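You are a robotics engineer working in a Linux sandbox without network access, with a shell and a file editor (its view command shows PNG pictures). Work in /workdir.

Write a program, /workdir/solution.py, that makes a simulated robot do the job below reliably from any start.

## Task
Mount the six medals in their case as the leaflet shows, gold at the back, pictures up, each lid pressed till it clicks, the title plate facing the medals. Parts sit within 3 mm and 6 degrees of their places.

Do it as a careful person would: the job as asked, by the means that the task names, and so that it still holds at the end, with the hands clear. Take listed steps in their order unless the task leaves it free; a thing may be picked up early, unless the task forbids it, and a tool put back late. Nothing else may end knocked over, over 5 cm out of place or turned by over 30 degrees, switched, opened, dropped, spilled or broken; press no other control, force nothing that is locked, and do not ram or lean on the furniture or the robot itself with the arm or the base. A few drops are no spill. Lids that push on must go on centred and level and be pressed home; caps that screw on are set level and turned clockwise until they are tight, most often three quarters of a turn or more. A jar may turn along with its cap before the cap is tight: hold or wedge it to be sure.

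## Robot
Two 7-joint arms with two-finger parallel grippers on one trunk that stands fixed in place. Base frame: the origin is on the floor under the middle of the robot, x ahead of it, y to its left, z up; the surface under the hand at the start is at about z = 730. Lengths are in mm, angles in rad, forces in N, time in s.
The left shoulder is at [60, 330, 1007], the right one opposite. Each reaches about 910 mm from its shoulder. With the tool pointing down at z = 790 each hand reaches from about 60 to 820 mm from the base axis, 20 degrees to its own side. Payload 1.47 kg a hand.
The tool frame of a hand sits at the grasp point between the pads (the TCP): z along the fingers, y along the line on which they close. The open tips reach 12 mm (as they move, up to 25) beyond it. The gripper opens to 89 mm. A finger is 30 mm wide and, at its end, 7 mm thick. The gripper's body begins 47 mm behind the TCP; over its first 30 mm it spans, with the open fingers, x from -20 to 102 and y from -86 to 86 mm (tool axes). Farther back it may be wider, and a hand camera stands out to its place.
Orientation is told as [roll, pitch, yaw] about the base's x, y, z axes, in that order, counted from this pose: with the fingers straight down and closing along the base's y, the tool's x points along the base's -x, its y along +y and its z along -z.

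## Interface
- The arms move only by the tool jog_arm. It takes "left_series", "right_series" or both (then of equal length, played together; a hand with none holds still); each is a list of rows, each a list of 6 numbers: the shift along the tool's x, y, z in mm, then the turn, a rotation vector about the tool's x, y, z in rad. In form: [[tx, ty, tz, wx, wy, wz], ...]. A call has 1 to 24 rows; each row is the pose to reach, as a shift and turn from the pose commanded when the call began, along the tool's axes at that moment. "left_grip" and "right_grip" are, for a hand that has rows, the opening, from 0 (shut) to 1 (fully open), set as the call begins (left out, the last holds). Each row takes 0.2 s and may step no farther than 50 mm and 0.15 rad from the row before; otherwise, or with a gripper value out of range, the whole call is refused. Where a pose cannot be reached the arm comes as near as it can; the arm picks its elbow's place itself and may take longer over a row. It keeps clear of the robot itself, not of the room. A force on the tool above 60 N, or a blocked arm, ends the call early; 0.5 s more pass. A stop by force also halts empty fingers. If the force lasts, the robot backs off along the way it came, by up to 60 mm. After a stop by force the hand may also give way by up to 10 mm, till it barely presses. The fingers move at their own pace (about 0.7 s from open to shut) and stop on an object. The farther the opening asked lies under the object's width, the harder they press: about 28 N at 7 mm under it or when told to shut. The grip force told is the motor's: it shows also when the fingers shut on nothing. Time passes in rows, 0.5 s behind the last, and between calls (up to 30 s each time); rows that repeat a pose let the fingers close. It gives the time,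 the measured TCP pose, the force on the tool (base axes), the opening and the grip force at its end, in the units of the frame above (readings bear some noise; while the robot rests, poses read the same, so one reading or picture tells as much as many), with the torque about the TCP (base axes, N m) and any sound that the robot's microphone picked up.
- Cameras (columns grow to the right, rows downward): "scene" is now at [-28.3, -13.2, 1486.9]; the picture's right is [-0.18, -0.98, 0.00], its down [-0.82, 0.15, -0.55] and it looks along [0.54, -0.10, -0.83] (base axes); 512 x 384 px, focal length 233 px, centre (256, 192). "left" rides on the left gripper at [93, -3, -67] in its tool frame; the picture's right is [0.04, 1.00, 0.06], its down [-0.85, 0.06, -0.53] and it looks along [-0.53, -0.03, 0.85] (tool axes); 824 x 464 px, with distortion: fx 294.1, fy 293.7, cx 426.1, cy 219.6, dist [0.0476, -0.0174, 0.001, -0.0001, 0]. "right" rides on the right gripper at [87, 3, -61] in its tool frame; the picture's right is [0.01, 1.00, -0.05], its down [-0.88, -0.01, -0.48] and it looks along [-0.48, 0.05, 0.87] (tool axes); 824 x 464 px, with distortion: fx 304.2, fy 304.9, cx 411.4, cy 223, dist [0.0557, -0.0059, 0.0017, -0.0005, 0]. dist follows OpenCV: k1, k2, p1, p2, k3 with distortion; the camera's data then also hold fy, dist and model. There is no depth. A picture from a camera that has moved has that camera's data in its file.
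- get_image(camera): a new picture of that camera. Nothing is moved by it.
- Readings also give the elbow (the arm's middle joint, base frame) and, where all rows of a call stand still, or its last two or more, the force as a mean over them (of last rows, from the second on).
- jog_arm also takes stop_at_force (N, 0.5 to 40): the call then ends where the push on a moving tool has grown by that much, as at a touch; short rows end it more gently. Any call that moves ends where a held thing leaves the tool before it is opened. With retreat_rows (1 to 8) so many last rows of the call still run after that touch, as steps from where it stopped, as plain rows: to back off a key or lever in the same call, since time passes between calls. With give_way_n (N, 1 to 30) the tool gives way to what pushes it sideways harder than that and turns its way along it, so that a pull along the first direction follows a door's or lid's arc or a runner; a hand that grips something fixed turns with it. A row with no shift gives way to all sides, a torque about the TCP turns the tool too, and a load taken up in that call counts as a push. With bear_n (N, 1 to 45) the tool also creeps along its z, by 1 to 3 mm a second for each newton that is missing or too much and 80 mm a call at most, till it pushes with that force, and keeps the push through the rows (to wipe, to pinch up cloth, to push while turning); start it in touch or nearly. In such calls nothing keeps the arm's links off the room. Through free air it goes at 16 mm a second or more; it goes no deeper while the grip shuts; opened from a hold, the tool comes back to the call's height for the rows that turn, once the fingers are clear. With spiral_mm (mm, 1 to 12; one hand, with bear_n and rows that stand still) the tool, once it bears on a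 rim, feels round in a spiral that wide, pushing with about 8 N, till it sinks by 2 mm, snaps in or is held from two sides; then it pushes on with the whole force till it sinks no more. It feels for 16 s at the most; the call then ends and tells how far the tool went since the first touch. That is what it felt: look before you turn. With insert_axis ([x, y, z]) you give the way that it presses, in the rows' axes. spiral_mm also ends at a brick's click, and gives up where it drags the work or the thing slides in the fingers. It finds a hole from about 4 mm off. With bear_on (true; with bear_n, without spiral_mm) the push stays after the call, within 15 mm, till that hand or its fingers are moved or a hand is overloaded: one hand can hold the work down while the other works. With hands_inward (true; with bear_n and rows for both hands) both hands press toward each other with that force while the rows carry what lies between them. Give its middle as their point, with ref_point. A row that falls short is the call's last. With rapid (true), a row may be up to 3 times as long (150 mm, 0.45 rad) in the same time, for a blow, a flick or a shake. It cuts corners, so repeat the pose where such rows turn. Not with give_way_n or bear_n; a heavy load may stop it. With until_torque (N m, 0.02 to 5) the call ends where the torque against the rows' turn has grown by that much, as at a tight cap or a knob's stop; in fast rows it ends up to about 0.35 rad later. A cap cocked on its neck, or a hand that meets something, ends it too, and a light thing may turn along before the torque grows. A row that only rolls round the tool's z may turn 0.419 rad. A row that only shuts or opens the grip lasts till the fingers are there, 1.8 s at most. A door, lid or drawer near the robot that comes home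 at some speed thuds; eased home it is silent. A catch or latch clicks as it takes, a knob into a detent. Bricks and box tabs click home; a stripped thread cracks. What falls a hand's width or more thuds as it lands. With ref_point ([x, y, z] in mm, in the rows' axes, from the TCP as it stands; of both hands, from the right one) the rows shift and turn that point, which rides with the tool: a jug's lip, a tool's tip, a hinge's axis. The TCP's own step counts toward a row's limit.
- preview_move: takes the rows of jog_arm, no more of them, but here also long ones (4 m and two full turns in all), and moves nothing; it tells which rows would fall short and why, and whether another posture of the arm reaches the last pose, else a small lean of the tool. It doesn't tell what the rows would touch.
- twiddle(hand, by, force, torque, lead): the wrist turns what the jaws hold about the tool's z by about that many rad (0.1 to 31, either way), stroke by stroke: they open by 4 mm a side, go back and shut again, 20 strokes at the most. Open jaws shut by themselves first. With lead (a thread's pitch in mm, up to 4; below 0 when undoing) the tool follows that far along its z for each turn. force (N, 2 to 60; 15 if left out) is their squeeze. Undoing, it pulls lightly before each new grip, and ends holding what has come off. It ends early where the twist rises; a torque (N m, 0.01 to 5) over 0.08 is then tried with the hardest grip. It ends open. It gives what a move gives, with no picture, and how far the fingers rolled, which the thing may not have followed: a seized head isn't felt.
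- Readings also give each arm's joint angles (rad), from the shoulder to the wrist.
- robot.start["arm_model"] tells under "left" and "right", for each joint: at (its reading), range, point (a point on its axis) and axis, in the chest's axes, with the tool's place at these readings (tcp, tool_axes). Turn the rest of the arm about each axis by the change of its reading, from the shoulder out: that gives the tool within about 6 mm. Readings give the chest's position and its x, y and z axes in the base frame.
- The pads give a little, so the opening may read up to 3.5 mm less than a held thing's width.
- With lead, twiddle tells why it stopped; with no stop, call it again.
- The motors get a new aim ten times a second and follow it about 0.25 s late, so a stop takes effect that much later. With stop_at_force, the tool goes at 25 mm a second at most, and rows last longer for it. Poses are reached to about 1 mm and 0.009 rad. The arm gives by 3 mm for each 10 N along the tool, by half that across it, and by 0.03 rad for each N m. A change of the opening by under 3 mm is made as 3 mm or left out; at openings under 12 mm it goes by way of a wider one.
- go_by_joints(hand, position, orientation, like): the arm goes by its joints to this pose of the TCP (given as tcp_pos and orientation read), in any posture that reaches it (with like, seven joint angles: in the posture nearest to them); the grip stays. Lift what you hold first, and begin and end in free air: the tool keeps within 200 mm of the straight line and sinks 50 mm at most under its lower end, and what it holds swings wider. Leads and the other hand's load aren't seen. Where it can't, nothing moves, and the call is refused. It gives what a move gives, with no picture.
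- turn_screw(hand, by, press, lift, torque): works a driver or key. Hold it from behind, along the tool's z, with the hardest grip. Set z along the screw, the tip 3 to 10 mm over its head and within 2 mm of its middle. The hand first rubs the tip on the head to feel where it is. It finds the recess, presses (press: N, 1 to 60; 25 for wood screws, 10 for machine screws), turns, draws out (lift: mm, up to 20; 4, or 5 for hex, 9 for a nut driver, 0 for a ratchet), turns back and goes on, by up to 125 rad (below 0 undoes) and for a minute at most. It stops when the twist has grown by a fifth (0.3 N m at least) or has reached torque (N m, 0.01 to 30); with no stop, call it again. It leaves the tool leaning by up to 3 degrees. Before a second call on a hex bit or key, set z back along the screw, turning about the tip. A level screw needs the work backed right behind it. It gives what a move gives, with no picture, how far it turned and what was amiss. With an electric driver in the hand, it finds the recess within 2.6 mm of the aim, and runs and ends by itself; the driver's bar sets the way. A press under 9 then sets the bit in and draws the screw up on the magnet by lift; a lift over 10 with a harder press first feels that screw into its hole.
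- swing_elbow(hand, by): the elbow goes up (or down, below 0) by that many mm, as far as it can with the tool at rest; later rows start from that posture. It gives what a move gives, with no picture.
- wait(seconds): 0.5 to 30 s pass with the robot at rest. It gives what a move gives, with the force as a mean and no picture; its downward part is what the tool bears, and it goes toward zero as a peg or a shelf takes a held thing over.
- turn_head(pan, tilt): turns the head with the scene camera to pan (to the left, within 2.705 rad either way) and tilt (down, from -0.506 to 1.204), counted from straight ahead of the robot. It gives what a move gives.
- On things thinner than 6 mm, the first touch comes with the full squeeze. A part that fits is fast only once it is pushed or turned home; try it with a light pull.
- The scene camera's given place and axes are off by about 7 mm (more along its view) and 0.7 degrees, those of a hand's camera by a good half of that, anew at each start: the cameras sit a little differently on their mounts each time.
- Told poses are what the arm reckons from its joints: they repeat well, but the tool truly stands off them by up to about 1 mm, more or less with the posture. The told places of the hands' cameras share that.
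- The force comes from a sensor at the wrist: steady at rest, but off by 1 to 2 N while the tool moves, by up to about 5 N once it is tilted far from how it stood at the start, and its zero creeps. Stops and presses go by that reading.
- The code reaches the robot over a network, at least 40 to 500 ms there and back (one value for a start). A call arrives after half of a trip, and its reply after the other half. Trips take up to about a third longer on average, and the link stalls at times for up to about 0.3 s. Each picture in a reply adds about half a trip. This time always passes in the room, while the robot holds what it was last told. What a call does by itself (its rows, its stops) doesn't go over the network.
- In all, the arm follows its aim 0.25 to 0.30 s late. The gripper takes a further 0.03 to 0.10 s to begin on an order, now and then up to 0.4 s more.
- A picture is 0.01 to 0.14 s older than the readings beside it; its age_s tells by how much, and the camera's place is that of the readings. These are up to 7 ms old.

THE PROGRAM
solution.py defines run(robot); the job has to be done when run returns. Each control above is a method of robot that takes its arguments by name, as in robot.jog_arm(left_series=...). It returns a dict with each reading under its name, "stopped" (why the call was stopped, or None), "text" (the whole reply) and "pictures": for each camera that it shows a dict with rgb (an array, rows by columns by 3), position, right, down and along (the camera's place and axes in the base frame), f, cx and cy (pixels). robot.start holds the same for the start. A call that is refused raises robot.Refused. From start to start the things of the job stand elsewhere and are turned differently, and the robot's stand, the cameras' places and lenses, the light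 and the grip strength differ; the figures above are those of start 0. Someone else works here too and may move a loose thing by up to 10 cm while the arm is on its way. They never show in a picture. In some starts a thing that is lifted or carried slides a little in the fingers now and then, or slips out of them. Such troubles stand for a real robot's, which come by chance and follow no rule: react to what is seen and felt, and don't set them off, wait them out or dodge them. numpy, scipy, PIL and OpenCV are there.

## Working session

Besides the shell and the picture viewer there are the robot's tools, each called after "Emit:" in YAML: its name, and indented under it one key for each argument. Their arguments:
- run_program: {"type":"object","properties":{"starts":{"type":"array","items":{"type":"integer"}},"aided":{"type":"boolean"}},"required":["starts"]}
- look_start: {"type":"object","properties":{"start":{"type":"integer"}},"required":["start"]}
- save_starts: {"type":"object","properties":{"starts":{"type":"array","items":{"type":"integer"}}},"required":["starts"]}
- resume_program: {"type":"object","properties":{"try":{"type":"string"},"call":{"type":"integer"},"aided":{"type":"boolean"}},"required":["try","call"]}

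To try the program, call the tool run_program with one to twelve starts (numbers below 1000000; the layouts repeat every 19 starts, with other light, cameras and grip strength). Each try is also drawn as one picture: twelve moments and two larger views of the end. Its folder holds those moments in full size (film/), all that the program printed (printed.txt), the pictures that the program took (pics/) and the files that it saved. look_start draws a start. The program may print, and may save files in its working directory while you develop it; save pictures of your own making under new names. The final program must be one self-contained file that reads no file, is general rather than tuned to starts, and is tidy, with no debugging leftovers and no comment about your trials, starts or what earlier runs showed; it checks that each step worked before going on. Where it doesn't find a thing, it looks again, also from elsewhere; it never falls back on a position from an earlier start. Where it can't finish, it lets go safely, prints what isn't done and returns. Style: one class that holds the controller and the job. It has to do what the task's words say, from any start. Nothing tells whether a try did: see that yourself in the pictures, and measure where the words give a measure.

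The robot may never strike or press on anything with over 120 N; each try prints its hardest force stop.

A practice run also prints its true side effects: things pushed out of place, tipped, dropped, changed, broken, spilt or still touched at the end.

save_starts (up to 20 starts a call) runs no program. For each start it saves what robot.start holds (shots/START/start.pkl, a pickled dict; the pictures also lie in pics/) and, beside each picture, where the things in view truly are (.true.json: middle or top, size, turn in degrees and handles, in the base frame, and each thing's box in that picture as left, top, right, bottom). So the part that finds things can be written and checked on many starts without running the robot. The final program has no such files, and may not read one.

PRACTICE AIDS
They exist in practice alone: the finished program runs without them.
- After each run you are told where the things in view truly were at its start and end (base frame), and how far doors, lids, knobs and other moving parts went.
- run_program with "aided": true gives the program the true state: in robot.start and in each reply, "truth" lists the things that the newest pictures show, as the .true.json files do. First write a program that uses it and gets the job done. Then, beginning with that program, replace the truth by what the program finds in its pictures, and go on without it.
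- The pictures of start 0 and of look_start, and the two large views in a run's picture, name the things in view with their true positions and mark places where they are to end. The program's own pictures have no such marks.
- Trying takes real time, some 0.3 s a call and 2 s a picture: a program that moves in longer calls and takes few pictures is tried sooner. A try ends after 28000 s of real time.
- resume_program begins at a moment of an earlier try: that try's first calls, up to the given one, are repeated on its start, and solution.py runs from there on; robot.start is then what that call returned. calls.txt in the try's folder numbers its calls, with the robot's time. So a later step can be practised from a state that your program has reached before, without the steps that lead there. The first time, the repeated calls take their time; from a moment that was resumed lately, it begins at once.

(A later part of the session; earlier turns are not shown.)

```bash
cd /workdir/dev && sed -n 380,760p p1_vision.py
```

```text
    radial, tangent = ring(48)
    pieces = [(*rectangle(CASE_HALF, 4.0), "border")]
    for metal, size in product(METALS, range(3)):
        rim = [HOLE_X[metal], HOLE_Y[size], 0.0] + HOLE_RADIUS[size] * radial
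        pieces.append((rim, tangent, -radial, "filled" if (metal, size) in filled else "empty"))
    points, tangents, outward = (np.vstack([piece[i] for piece in pieces]) for i in range(3))
    role = np.concatenate([[piece[3]] * len(piece[0]) for piece in pieces])
    border, empty = role == "border", role == "empty"
    behind_block = (points[:, 0] > SLOT[0]) & (abs(points[:, 1]) < BLOCK_HALF[1] + 12)

    def model(values, view):
        origin, axes = case_frame(values)
        placed, out = points @ axes.T + origin, outward @ axes.T
        facing = (unit(view.eye - placed) * out).sum(1)
        placed[border & (facing > 0)] -= HOLE_DEPTH * axes[:, 2]
        return placed, tangents @ axes.T, out, (border | empty | (facing < -0.3)) & ~behind_block
    return model


def fit_case(view, start, spread, filled=(), reaches=(8, 4)):
    stages = [("case", reach) for reach in reaches] + [(None, 2), (None, 1.5)]
    return fit(case_model(filled), [view], start, spread, stages)


def hand_eye(views, sightings, top=None):
    """The camera's error and the case's pose and scale that make all sightings agree."""
    marks = box((-60, -80, 0), (60, 80, 0))[::2]

    def marks_of(case):
        origin, axes = case_frame(case)
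        return origin + marks @ axes.T

    def misfit(values):
        error, case = values[:6], values[6:]
        rows = [error / [30, 30, 30, 0.1, 0.1, 0.1], [2 * (case[4] - 1), 5 * (case[2] - (top or case[2]))]]
        for view, seen in zip(views, sightings):
            true = corrected(view, error)
            rays = (marks_of(seen) - view.eye) @ view.axes.T @ true.axes
            rows.append((true.eye + rays * case[4] / seen[4] - marks_of(case)).ravel())
        return np.concatenate(rows)

    best = least_squares(misfit, np.r_[np.zeros(6), sightings[-1]], x_scale="jac", loss="soft_l1", f_scale=0.3)
    return best.x[:6], best.x[6:], best.fun.std()


def hole_centre(case, hole):
    origin, axes = case_frame(case)
    return origin + axes @ [HOLE_X[hole[0]], HOLE_Y[hole[1]], 0.0]


def search_case(view, near, half, scales):
    """Finds the blue top with its six holes on the level plane through `near`."""
    step = 2.5
    grid = level_grid(np.array(near, float), half, step)
    valid = in_sight(view, grid)
    blue = sample(layer(view, "case"), project(view, grid))
    if valid.sum() < 3000:
        return None
    low, high = np.percentile(blue[valid], 25), np.sort(blue[valid])[-1500]
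    evidence = (np.clip((blue - low) / max(high - low, 10.0) * 4 - 2.2, -1, 1) * valid).astype(np.float32)
    patch = level_grid(np.zeros(3), (150, 165), step)
    best = (0.3, None)
    for scale, yaw in product(scales, np.arange(-0.5, 0.51, 0.04)):
        local = (patch @ about_z(yaw))[..., :2] / scale
        beyond = (abs(local) - CASE_HALF).max(-1)
        shape = np.where(beyond < 0, 1.0, -1.0) * (beyond < 15)
        for metal, size in product(METALS, range(3)):
            shape[np.linalg.norm(local - [HOLE_X[metal], HOLE_Y[size]], axis=-1) < HOLE_RADIUS[size]] = -1
        match = cv2.filter2D(evidence, -1, shape.astype(np.float32), borderType=cv2.BORDER_CONSTANT)
        score = match.max() / abs(shape).sum()
        if score > best[0]:
            best = (score, np.r_[grid[np.unravel_index(match.argmax(), match.shape)], yaw, scale, 0, 0])
    return best[1]


# ------------------------------------------------------------- round parts

def radius_of(kind, size):
    return (MEDAL_RADIUS if kind in METALS else CAPSULE_RADIUS)[size]


def part_axes(values):
    """A part's axes from its x, y, z, two slants and turn."""
    return turned([*values[3:5], 0.0]) @ about_z(values[5])


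def disc_model(kind, size, scale, floor):
    """The outline and the inner rim of a capsule or a lid, as far as they lie over `floor`."""
    r, h = CAPSULE_RADIUS[size], HEIGHT[kind]
    if kind == "capsule":
        profile = [(0, 0), (r - 0.9, 0), (r, 1.5), (r, SHOULDER_HEIGHT), (r - 3.25, h), (r - 4.65, h), (r - 4.65, 8)]
        polarity, always = [1, 1, 1, 1, -1], [0, 0, 1, 0, 0]
    else:
        profile = [(0, 0), (r - 0.15, 0), (r - 0.15, h - 0.4), (r - 0.5, h), (r - 4.85, h), (r - 4.85, h - 0.6), (r, h - 0.6)]
        polarity, always = [1, 1, 1, -1, -1], [0] * 5
    profile = (np.array(profile) - [0, h / 2]) * scale
    faces = unit(np.diff(profile, axis=0)[:, ::-1] * [1, -1])
    radial, tangent = ring(64)
    points, before, after = (np.vstack([a * radial + b * UP for a, b in rows])
                             for rows in (profile[1:-1], faces[:-1], faces[1:]))
    tangents, outward = np.tile(tangent, (5, 1)), np.vstack([sign * radial for sign in polarity])

    def model(values, view):
        axes = part_axes(values)
        to_eye = (view.eye - values[:3]) @ axes - points
        first, second = (to_eye * before).sum(1) > 0, (to_eye * after).sum(1) > 0
        visible = (first != second) | (second & (np.repeat(always, 64) > 0))
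        placed = points @ axes.T + values[:3]
        return placed, tangents @ axes.T, outward @ axes.T, visible & (placed[:, 2] > floor)
    return model


def find_discs(view, origin, half, scale):
    """Lists the round things on the level plane through `origin`."""
    grid = level_grid(origin, half, 1.0)
    pixels = project(view, grid)
    valid = cv2.erode(sample(view.free, pixels, cv2.INTER_NEAREST), np.ones((3, 3))) > 0
    valid &= unit(view.eye - grid)[..., 2] > 0.5
    colour = np.log(cv2.GaussianBlur(sample(view.rgb, pixels), (0, 0), 0.8) + 15)
    across, down = (cv2.Sobel(colour, -1, *order, scale=1 / 8) for order in ((1, 0), (0, 1)))
    energy = (across ** 2 + down ** 2).sum(-1) + 0.035 ** 2
    double = [((across ** 2 - down ** 2).sum(-1) / energy * valid).astype(np.float32),
              (2 * (across * down).sum(-1) / energy * valid).astype(np.float32)]
    radii = np.arange(11.0, 30.0) * scale
    row, column = np.mgrid[-33:34, -33:34]
    angle, rounds = 2 * np.arctan2(row, column), []
    for radius in radii:
        band = np.exp(-0.5 * ((np.hypot(row, column) - radius) / 0.7) ** 2)
        rounds.append(sum(cv2.filter2D(part, -1, band * wave(angle) / band.sum())
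                          for part, wave in zip(double, (np.cos, np.sin))))
    rounds = np.array(rounds)
    best = rounds.max(0)
    peaks = np.argwhere((best == maximum_filter(best, 15)) & (best > 0.5) & valid)
    discs = []
    for i, j in sorted(peaks, key=lambda peak: -best[tuple(peak)]):
        around = rounds[:, max(i - 2, 0):i + 3, max(j - 2, 0):j + 3].max((1, 2))
        radius = radii[around > 0.8 * best[i, j]].max()
        if all(np.linalg.norm(grid[i, j] - d.centre) > 0.8 * max(radius, d.radius) for d in discs):
            discs.append(SimpleNamespace(centre=grid[i, j].copy(), radius=radius, score=best[i, j], view=view))
    return discs


def fit_medal(views, size, scale, start, spread):
    """Fits a medal's x, y, z, two slants and turn to the picture on its face.

    The result's `score` is the correlation with that picture.
    """
    rows = [line.ljust(90)[30 * size:30 * size + 28] for line in PICTURES.splitlines()]
    tones = np.array([[TONES.find(sign) for sign in row] for row in rows])
    x, y = (13.5 - np.argwhere(tones >= 0).T) * 1.6 / 28
    shading = np.linalg.qr(np.array([x ** i * y ** j for i in range(4) for j in range(4 - i)]).T)[0]
    face = (np.c_[x, y, 0 * x] * MEDAL_RADIUS[size] + UP * HEIGHT["gold"] / 2) * scale

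    def detail(values):
        return unit(values - values @ shading @ shading.T)

    def seen(view, points):
        return detail(sample(layer(view, "light"), project(view, points)))

    def misfit(at):
        points = face @ part_axes(at).T + at[:3]
        return np.concatenate([seen(view, points) - picture for view in views]) * 20

    picture = detail(tones[tones >= 0])
    start, spread = np.r_[start[:5], 0.0], np.r_[spread, 1.0]
    turns = np.radians(np.arange(-180, 180, 5))
    faces = np.array([face @ part_axes([*start[:5], turn]).T for turn in turns]) + start[:3]
    shifts = level_grid(np.zeros(3), (3, 3), 1).reshape(-1, 3) * MEDAL_RADIUS[size] * 0.07
    scores = np.array([seen(views[0], faces + shift) @ picture for shift in shifts])
    shift, turn = np.unravel_index(scores.argmax(), scores.shape)
    start[5] = turns[turn]
    values = start + np.r_[shifts[shift], 0, 0, 0]
    ray = np.r_[unit(views[0].eye - values[:3]), 0, 0, 0]
    values = min((values + ray * depth for depth in np.linspace(-2.5, 2.5, 31) * spread[2]),
                 key=lambda at: np.linalg.norm(misfit(at)))
    nudges = np.diag([0.15, 0.15, 0.15, 0.02, 0.02, 0.02])
    for _ in range(10):
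        slopes = np.array([(misfit(values + n) - misfit(values - n)) / (2 * n.sum()) for n in nudges])
        values = values - np.linalg.solve(slopes @ slopes.T + np.diag(spread ** -2),
                                          slopes @ misfit(values) + (values - start) / spread ** 2)
    return SimpleNamespace(values=values, score=1 - (misfit(values) ** 2).sum() / (800 * len(views)))


def fit_part(views, kind, size, scale, start, spread, reaches=(8, 4), floor=0.0):
    if kind in METALS:
        return fit_medal(views, size, scale, start, spread)
    stages = [(kind, reach) for reach in (*reaches, 2)] + [(None, 1.5)]
    return fit(disc_model(kind, size, scale, floor), views, [*start[:5], 0], [*spread, 0], stages)


def metal_of(view, centre, radius):
    """Gold lacks blue, whatever the colour of the light on the ground around it."""
    face, ground = (np.log(np.median(sample(view.rgb, project(view, centre + r * ring(40)[0])), axis=0) + 4)
                    for r in (0.6 * radius, radius + 10))
    log("   option metal", face[1] - face[2], ground[1] - ground[2], face[0] - face[2], ground[0] - ground[2])  #dbg
    return "gold" if face[1] - face[2] > 0.7 * (ground[1] - ground[2]) + 0.35 else "silver"


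def identify(views, disc, scale):
    """Tells which part a round thing is and how it lies."""
    options, depth = [], 8.0 if len(views) > 1 else 2.0
    for kind, size in product(("capsule", "lid", metal_of(views[0], disc.centre, disc.radius)), range(3)):
        radius = radius_of(kind, size) * scale
        if abs(radius + 1 - disc.radius) > 5:
            continue
        start = [*disc.centre, 0, 0]
        if kind not in METALS:
            start = fit_part(views, kind, size, scale, start, [8, 8, depth, 0.02, 0.02], (16, 10, 6)).values
        found = fit_part(views, kind, size, scale, start, [8, 8, depth, 0.3, 0.3], (6, 4, 3))
        log("   option", kind, size, found.values, found.score)  #dbg
        options.append(SimpleNamespace(kind=kind, size=size, radius=radius, centre=found.values[:3],
                                       slant=found.values[3:5], turn=found.values[5], score=found.score))
    return max(options, key=lambda part: part.score + 0.3 * (part.kind in METALS and part.score > 0.7), default=None)


def bare_spots(view, ground, half, room):
    """Points of the mat that have so much bare mat all round them."""
    grid = level_grid(ground, half, 3.0)
    valid = in_sight(view, grid)
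    green = sample(cv2.GaussianBlur(layer(view, "mat"), (0, 0), 1.5), project(view, grid))
    bare = valid & (green > np.percentile(green[valid], 75) - 18)
    return grid[::4, ::4][cv2.distanceTransform(np.pad(bare, 1).astype(np.uint8), cv2.DIST_L2, 5)[1:-1:4, 1:-1:4] > room / 3]


# --------------------------------------------------------- the title plate

def plate_model(scale, floor):
    """The plate's outline over `floor`; its x runs through it and its y along it."""
    rows = []
    for along in range(3):
        length = PLATE_HALF[along] - 1
        for signs, t in product(product((1, -1), repeat=2), np.linspace(-length, length, int(length / 2) + 5)):
            first, second = np.delete(np.eye(3), along, 0) * np.array(signs)[:, None]
            rows.append(((first + second) * PLATE_HALF + t * np.eye(3)[along], np.eye(3)[along], first, second))
    points, tangents, first, second = np.array(rows).transpose(1, 0, 2)

    def model(values, view):
        axes = part_axes(values)
        to_eye = (view.eye - values[:3]) @ axes - points * scale
        visible = (to_eye * first).sum(1) * (to_eye * second).sum(1) < 0
        placed = points @ axes.T * scale + values[:3]
        return placed, tangents @ axes.T, (first + second) @ axes.T, visible & (placed[:, 2] > floor)
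    return model


def fit_plate(views, scale, start, spread, reaches=(8, 4), floor=0.0):
    stages = [("plate", reach) for reach in (*reaches, 2)] + [(None, 1.5)]
    return fit(plate_model(scale, floor), views, start, spread, stages)


def search_plate(views, ground, half, scale):
    """Finds a brass-coloured sheet that stands on its edge near the point `ground`."""
    grid = level_grid(ground, half, 1.5)

    def brass(height):
        points = grid + height * scale * UP
        seen = np.array([in_sight(view, points) for view in views])
        colour = np.array([sample(layer(view, "plate"), project(view, points)) for view in views])
        plain = np.array([np.percentile(c[s], 25) if s.any() else 0 for c, s in zip(colour, seen)])
        votes = np.clip((colour - plain[:, None, None] - 25) / 30, 0, 1)
        return np.where(seen, votes, 1).min(0) * (seen.sum(0) > 1)

    evidence = (brass(18) + brass(24) + brass(30)) / 3 - brass(46) / 2
    patch, best = level_grid(np.zeros(3), (60, 60), 1.5), (0.4, None)
    for turn in np.radians(np.arange(-90, 90, 2)):
        x, y, _ = abs(patch @ about_z(turn) / scale).transpose(2, 0, 1)
        inside = (x < PLATE_HALF[0]) & (y < PLATE_HALF[1])
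        around = (x < 12) & (y < PLATE_HALF[1] + 8) & ~inside
        match = cv2.filter2D(evidence, -1, inside / inside.sum() - around / around.sum())
        if match.max() > best[0]:
            foot = grid[np.unravel_index(match.argmax(), match.shape)]
            best = (match.max(), np.r_[foot + PLATE_HALF[2] * scale * UP, 0.0, 0.0, turn])
    return best[1]


def lettering(view, values, scale):
    """How much print the plate's face shows; negative where the view is from behind its x."""
    axes = part_axes(values) * scale
    side = np.sign((view.eye - values[:3]) @ axes[:, 0])
    face = plane_grid(values[:3] + side * PLATE_HALF[0] * axes[:, 0], axes[:, 2], axes[:, 1], (3, 38), 0.5)
    light = sample(layer(view, "light"), project(view, face))
    return side * (gaussian_filter1d(light, 1.2) - gaussian_filter1d(light, 8)).std()
```

```bash
cd /workdir/dev && sed -n 1,340p p2_job.py
```

```text
# ----------------------------------------------------------------- the job

class MedalMounter:
    """Drives both arms and does the job. A step that fails raises RuntimeError."""

    def __init__(self, robot):
        self.robot = robot
        self.readings = robot.start
        self.hands = [SimpleNamespace(name=name, side=side, shoulder=SHOULDER * [1, side, 1], aim=None,
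                                      mounts=[], error=None, parked=False, held=None)
                      for name, side in SIDE.items()]
        for hand in self.hands:
            hand.aim = self.pose(hand)
        self.case = None
        self.mat = None
        self.loose = []
        self.area = None
        self.clicked = False
        self.stacks = {hole: [] for hole in HOLES}

    @property
    def scale(self):
        return self.case[4]

    # Moving and sensing.

    def pose(self, hand):
        angles = self.readings[hand.name + "_orientation"][::-1]
        return unwound(hand, np.r_[self.readings[hand.name + "_tcp_pos"], angles])

    def opening(self, hand):
        return self.readings[hand.name + "_grip_width"]

    def jog(self, hand, *goals, step=40.0, rest=2, opening=None, **options):
        """Moves through the poses; tells whether the hand got to the last one."""
        path = [hand.aim]
        for goal in goals:
            change = goal - path[-1]
            count = max(np.linalg.norm(change[:3]) / step, abs(change[3:]).sum() / 0.14)
            path += list(np.linspace(path[-1], goal, int(np.ceil(count)) + 1)[1:])
        path = path[1:] + path[-1:] * rest
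        if opening is not None:
            options[hand.name + "_grip"] = float(np.clip(opening / FULL_OPENING, 0, 1))
        for first in range(0, len(path), 24):
            axes, poses = axes_of(hand.aim), path[first:first + 24]
            options[hand.name + "_series"] = [
                np.r_[(pose - hand.aim)[:3] @ axes, Rotation.from_matrix(axes.T @ axes_of(pose)).as_rotvec()].tolist()
                for pose in poses]
            self.readings = self.robot.jog_arm(**options)
            self.clicked |= any(sound in str(self.readings.get("heard")) for sound in ("click", "snap"))
            hand.aim = poses[-1]
            if self.readings["stopped"] or "out of reach" in self.readings["text"] or "bear_n" in options:
                hand.aim = self.pose(hand)
                return False
        return True

    def move(self, hand, *goals, **options):
        if not self.jog(hand, *goals, **options):
            raise RuntimeError(self.readings["stopped"] or "a pose was out of reach")

    def grip(self, hand, opening):
        self.move(hand, rest=4, opening=opening)

    def settle(self, hand, goal, tolerance):
        """Nudges the hand till its readings lie within the tolerance of the goal, value by value."""
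        for _ in range(4):
            miss = goal - self.pose(hand)
            log("    settle", miss)  #dbg
            if (abs(miss) < tolerance).all():
                return
            self.move(hand, hand.aim + miss * (abs(miss) > np.multiply(tolerance, 0.5)), stop_at_force=5.0)

    def touch(self, hand, depth, force=3.0):
        """Feels straight down by `depth` at most; tells whether it met something."""
        self.jog(hand, lifted(hand.aim, -depth), step=1.0, stop_at_force=force)
        return bool(self.readings["stopped"])

    def rise(self, hand, height):
        """Lifts the finger tips to at least this height over the mat."""
        missing = self.mat + height - tip_height(hand.aim, self.opening(hand))
        if missing > 1:
            self.jog(hand, lifted(hand.aim, min(missing, 40)), drawn_in(hand, lifted(hand.aim, missing)), rest=0)

    def travel(self, hand, goal, height=60.0, via=(), **options):
        """Goes to a pose, over the points `via`, with the finger tips at least `height` over the mat."""
        for other in self.hands:
            if other is not hand:
                self.park(other)
        hand.parked = False
        goal = unwound(hand, goal)
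        way = [hand.aim, *(drawn_in(hand, np.r_[point[:2], goal[2:]]) for point in via), goal]
        way = [lifted(pose, max(self.mat + height - tip_height(pose, 40.0), 0)) for pose in way]
        self.move(hand, *way, goal, **options)

    def raise_elbow(self, hand):
        if self.readings[hand.name + "_elbow"][2] < hand.shoulder[2] + 70:
            self.readings = self.robot.swing_elbow(hand=hand.name, by=90.0)
            hand.aim = self.pose(hand)

    def park(self, hand):
        """Takes the hand out of the other one's way and puts its elbow up."""
        if hand.parked:
            return
        across = 380.0
        if self.mat is not None:
            self.rise(hand, 90.0)
            across = max(across, hand.side * self.case[1] + 320)
            clear = np.r_[min(hand.aim[0], self.case[0] - 60), hand.aim[1], self.mat + 260, hand.aim[3], 0, 0]
            self.jog(hand, drawn_in(hand, clear), rest=0)
        self.readings = self.robot.go_by_joints(hand=hand.name, position=[400.0, hand.side * across, 1040.0],
                                                orientation=[0.0, 0.0, hand.side * 0.6], like=ELBOW_UP)
        hand.aim, hand.parked = self.pose(hand), True

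    def look(self, hand):
        """A view from the hand's camera, with the tool's pose and the fingers masked."""
        view = make_view(self.robot.get_image(camera=hand.name)["pictures"][hand.name])
        if hand.error is None:
            pose = self.pose(hand)
            hand.mounts.append(np.r_[[view.eye - pose[:3]], view.axes] @ axes_of(pose))
        mount = np.mean(hand.mounts, axis=0)
        axes = view.axes.T @ mount[1:]
        view.pose = unwound(hand, np.r_[view.eye - axes @ mount[0], tool_angles(axes)])
        if hand.error is not None:
            view = corrected(view, hand.error)
        view = without(view, *(from_tool(view.pose, solid) for solid in finger_solids(self.opening(hand))))
        keep(self, hand, view)  #dbg
        return view

    def look_at(self, hand, target, distance, yaw, pitch, **options):
        """Points the hand's camera at the target from that far, and looks."""
        mount = np.mean(hand.mounts, axis=0)
        pose = drawn_in(hand, pose_for(target, mount[0] + distance * mount[3], yaw, pitch))
        pose[3] += hand.side * max(WRIST_RANGE[0] - wrist_turn(hand, pose), 0)
        self.travel(hand, drawn_in(hand, pose), rest=3, **options)
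        return self.look(hand)

    # Finding the case and the parts.

    def spot_case(self):
        """Finds the case roughly with the head's camera."""
        for pan, tilt in ((0.0, 0.95), (0.5, 0.95), (-0.5, 0.95), (0.0, 0.7)):
            self.readings = self.robot.turn_head(pan=pan, tilt=tilt)
            view = make_view(self.robot.get_image(camera="scene")["pictures"]["scene"])
            self.case = search_case(view, [600.0, 0.0, 760.0], (350, 500), [0.95, 1.0, 1.05])
            if self.case is not None:
                return
        raise RuntimeError("the case was not found")

    def calibrate(self, hand):
        """Measures the camera's error, the set's scale and the heights, on the case."""
        view = self.look_at(hand, self.case[:3], 320.0, 0.0, 0.0, opening=70.0)
        rough = search_case(view, self.case[:3], (240, 280), np.arange(0.85, 1.16, 0.05))
        if rough is None:
            raise RuntimeError("the hand's camera did not find the case")
        case = np.r_[view.eye + (rough[:3] - view.eye) / rough[4], rough[3], 1.0, 0.0, 0.0]
        views, sightings = [], []

        def sighted(view, top=None):
            found = fit_case(view, case, [15, 15, 15, 0.05, 0, 0.02, 0.02], reaches=(24, 16, 8, 4))
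            log("  sighting", found.values, found.score)  #dbg
            if found.score < 0.6:
                raise RuntimeError("the case was not where it had been")
            views.append(view)
            sightings.append(found.values)
            return hand_eye(views, sightings, top)

        case = sighted(view)[1]
        for yaw, pitch in ((0.0, -0.3), (0.8, 0.0), (1.6, 0.0), (2.3, 0.2), (1.2, 0.25)):
            target = case[:3] + [-25.0, hand.side * 20.0, 0.0]
            case = sighted(self.look_at(hand, target, 195.0, hand.side * yaw, pitch))[1]
        spot = (hole_centre(case, ("gold", 1)) + hole_centre(case, ("silver", 1 - hand.side))) / 2
        self.travel(hand, pose_for(spot + 14 * UP, hold_point(70.0, 0, 0), case[3]))
        if not self.touch(hand, 28.0):
            raise RuntimeError("the fingers did not find the case's top")
        view = self.look(hand)
        self.move(hand, lifted(hand.aim, 40.0), rest=0)
        error, case, misfit = sighted(view, tip_height(view.pose * [1, 1, 1, 1, 0, 0], self.opening(hand)))
        log("calibrated", hand.name, error, case, misfit)  #dbg
        if misfit > 0.6:
            raise RuntimeError("the views of the case do not agree")
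        hand.error, self.case = error, np.r_[case[:5], 0.0, 0.0]
        self.mat = case[2] - CASE_HEIGHT * self.scale

    def on_mat(self, x, y, height=0.0):
        """A point over the mat, counted from the case's middle along its sides."""
        return np.r_[self.case[:2], self.mat] + about_z(self.case[3]) @ [x, y, height]

    def beside_case(self, points):
        """How far points lie outside the case's outline."""
        local = ((points - self.case[:3]) @ about_z(self.case[3]))[..., :2]
        return (abs(local) - CASE_HALF * self.scale).max(-1)

    def survey(self, hand, shift=0.0):
        """Lists the loose parts on this hand's side anew."""
        discs = []
        for x, y in ((-130, 110), (-110, 320), (50, 320), (60, 150)):
            target = self.on_mat(x + shift / 2, hand.side * (y + shift), 8.0)
            view = self.look_at(hand, target, 300.0, hand.side * abs(shift) / 100, 0.15 * (x < 0), opening=FULL_OPENING)
            discs += find_discs(view, target, (170, 190), self.scale)
        self.loose = [part for part in self.loose if hand.side * (part.centre[1] - self.case[1]) < 0]
        for disc in sorted(discs, key=lambda d: -d.score * unit(d.view.eye - d.centre)[2]):
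            taken = [part.centre for part in self.loose] + [hole_centre(self.case, hole) for hole in HOLES]
            if np.linalg.norm((taken - disc.centre)[:, :2], axis=1).min() > 20:
                part = identify([disc.view], disc, self.scale)
                log(" disc", disc.centre, disc.radius, disc.score, part and (part.kind, part.size, part.score))  #dbg
                if part and part.score > 0.5:
                    part.sure, part.tried = False, []
                    self.loose.append(part)

    def nearer_hand(self, point):
        return min(self.hands, key=lambda hand: np.linalg.norm(point - hand.shoulder))

    def over(self, hand, point, height):
        """A pose with the finger tips over a point, leaning no more than the reach asks."""
        yaw = hand.side * max(hand.side * bearing(hand, point) + WRIST_RANGE[0] + 0.05, 0.0)
        for pitch in np.arange(0.0, -0.46, -0.05):
            pose = pose_for(np.r_[point[:2], self.mat + height], hold_point(60.0, pitch, 0), yaw, pitch)
            if overreach(hand, pose) < 0:
                break
        return drawn_in(hand, pose)

    def inspect(self, hand, part):
        """Looks closely at a part; tells whether it is still there, and notes how it lies."""
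        inward = np.array([10.0, 55.0 * np.sign(self.case[1] - part.centre[1]), 0.0])
        views = []
        self.raise_elbow(hand)
        for point, height in ((part.centre + inward, 90.0), (part.centre, 50.0)):
            self.travel(hand, self.over(hand, point, height), 50.0, opening=75.0, rest=3)
            views.insert(0, self.look(hand))
        discs = find_discs(views[0], np.r_[part.centre[:2], self.mat + 8], (60, 60), self.scale)
        discs = [disc for disc in discs if np.linalg.norm((disc.centre - part.centre)[:2]) < 25]
        found = identify(views, discs[0], self.scale) if discs else None
        log("inspect", part.kind, part.size, part.centre, "->", found)  #dbg
        if not found or found.score < 0.55:
            self.forget(part)
            return False
        vars(part).update(vars(found), sure=True)
        return True

    def forget(self, part):
        self.loose = [other for other in self.loose if other is not part]

    # Planning a grip.

    def ground_under(self, part):
        """The height of what the fingers meet beside a level part, and the part's height over that."""
        underside = part.centre[2] - HEIGHT[part.kind] * self.scale / 2
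        options = [(self.mat, 0.0), (self.mat - MAT_THICKNESS, 0.0)]
        if self.beside_case(part.centre) < 0:
            options = [(self.case[2], 0.0)]
        elif part.kind in METALS:
            options.append((self.mat, PEDESTAL_HEIGHT * self.scale))
        return min(options, key=lambda option: abs(sum(option) - underside))

    def finger_room(self, part, yaw):
        """The gap between the open fingers and whatever lies beside the part."""
        outline = np.array([(x, side * (part.radius + y), 0.0) for side in (1, -1) for x, y in (
            (-16, 5), (0, 5), (16, 5), (-16, 13), (16, 13), (-10, 20), (0, 20), (10, 20))])
        outline = part.centre + outline @ about_z(yaw).T
        gaps = [np.linalg.norm((outline - other.centre)[:, :2], axis=1).min() - other.radius
                for other in self.loose if np.linalg.norm(other.centre - part.centre) > 1]
        if self.beside_case(part.centre) > 0:
            gaps.append(self.beside_case(outline).min() - 2)
        return min(gaps, default=50.0)

    def overhang(self, pose):
        """How far the gripper's body stands out behind or beside the area of the parts."""
        body = from_tool(pose, np.array([(0, 75, -60), (0, -75, -60), (125, 20, -60), (125, -20, -60), (-40, 0, -150)]))
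        low, high = self.area
        return max(body[:, 0].max() - high[0], body[:, 1].max() - high[1] - 40, low[1] - body[:, 1].min() - 40, 30) - 30

    def grips(self, hand, part, pitch):
        """Lists the poses for taking a part that is to lie level when the hand leans by `pitch`."""
        normal = turned([*part.slant, 0.0])[:, 2] if self.is_tilted(part) else UP
        underside = part.centre - normal * HEIGHT[part.kind] * self.scale / 2
        offset = hold_point(2 * part.radius, pitch, PROTRUSION[part.kind])
        for turn in np.arange(WRIST_RANGE[0] + 0.03, WRIST_RANGE[1], 0.08):
            yaw = bearing(hand, part.centre) + hand.side * turn
            ahead, across, up = normal @ about_z(yaw)
            pose = pose_for(underside, offset, yaw, pitch + np.arctan2(ahead, up))
            if abs(across) < 0.1 and pose[4] > -0.5 and reaches(hand, pose):
                room = self.finger_room(part, yaw)
                cost = (max(6 - room, 0) ** 2 / 8 + self.overhang(pose) / 15 + 20 * abs(across)
                        + 12 * (pitch ** 2 + pose[4] ** 2) + 4 * abs(pitch)
                        + sum(3 * np.cos(yaw - tried) ** 8 for tried in part.tried))
                yield SimpleNamespace(hand=hand, pose=pose, offset=offset, pitch=pitch, cost=cost)

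    @staticmethod
    def is_tilted(part):
        return np.linalg.norm(part.slant) > 0.12

    def plan(self, part, target, pitches, yaw_range):
        """The best way for one hand to bring a part to the target, a medal upright, or None."""
        plans = []
        for hand, pitch in product(self.hands, pitches):
            offset = hold_point(2 * part.radius, pitch, PROTRUSION[part.kind])

            def can_put(yaw):
                return (abs(wrapped(yaw - self.case[3])) <= yaw_range
                        and reaches(hand, unwound(hand, pose_for(target, offset, yaw, pitch))))

            free_yaw = next(filter(can_put, self.case[3] + np.array([0, 0.15, -0.15, 0.3, -0.3, 0.5, -0.5, 0.7, -0.7])), None)
            for grip in self.grips(hand, part, pitch):
                grip.yaw = wrapped(grip.pose[3] + self.case[3] - part.turn) if part.kind in METALS else free_yaw
                if grip.yaw is not None and can_put(grip.yaw):
                    grip.cost += (0.3 * abs(grip.pose[3] - grip.yaw) + abs(grip.yaw - self.case[3]) + 0.5 * hand.parked
                                  + max(-hand.side * part.centre[1], 0) / 100)
                    plans.append(grip)
        return min(plans, key=lambda plan: plan.cost, default=None)

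    def plan_to_hole(self, part):
        plans = []
        for hole in self.holes_for(part):
            plan = self.plan(part, hole_centre(self.case, hole) + 8 * UP, (0.0, -0.08, -0.16), 0.71)
            if plan:
                plan.hole = hole
                plans.append(plan)
        return min(plans, key=lambda plan: plan.cost, default=None)

    def plan_to_mat(self, part):
        """Plans to set a tilted or distant part down where a hand can take it on to its hole."""
        hand = self.nearer_hand(part.centre)
        ground = self.on_mat(-50.0, hand.side * 200.0)
        spots = bare_spots(self.look_at(hand, ground, 330.0, 0.0, 0.15, opening=FULL_OPENING), ground, (200, 300),
                           part.radius + 14)
        takers = [taker for taker, hole in product(self.hands, self.holes_for(part))
                  if self.over(taker, hole_centre(self.case, hole), 30.0)[4] > -0.17] or self.hands

        def cost(spot):
            crowd = min(np.linalg.norm((spot - other.centre)[:2]) - other.radius for other in self.loose)
            return (np.linalg.norm(spot - part.centre) + np.linalg.norm(spot - self.on_mat(-80.0, 0.0))
                    + 20 * max(part.radius + 25 - min(crowd, self.beside_case(spot)), 0)
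                    + 20 * max(min(overreach(taker, np.r_[spot + 25 * UP, 0, 0, 0]) for taker in takers) + 10, 0))

        for spot in sorted(spots, key=cost)[:24:4]:
            plan = self.plan(part, spot, np.arange(-0.48, 0.41, 0.08), np.pi)
            if plan:
                plan.spot = spot
```

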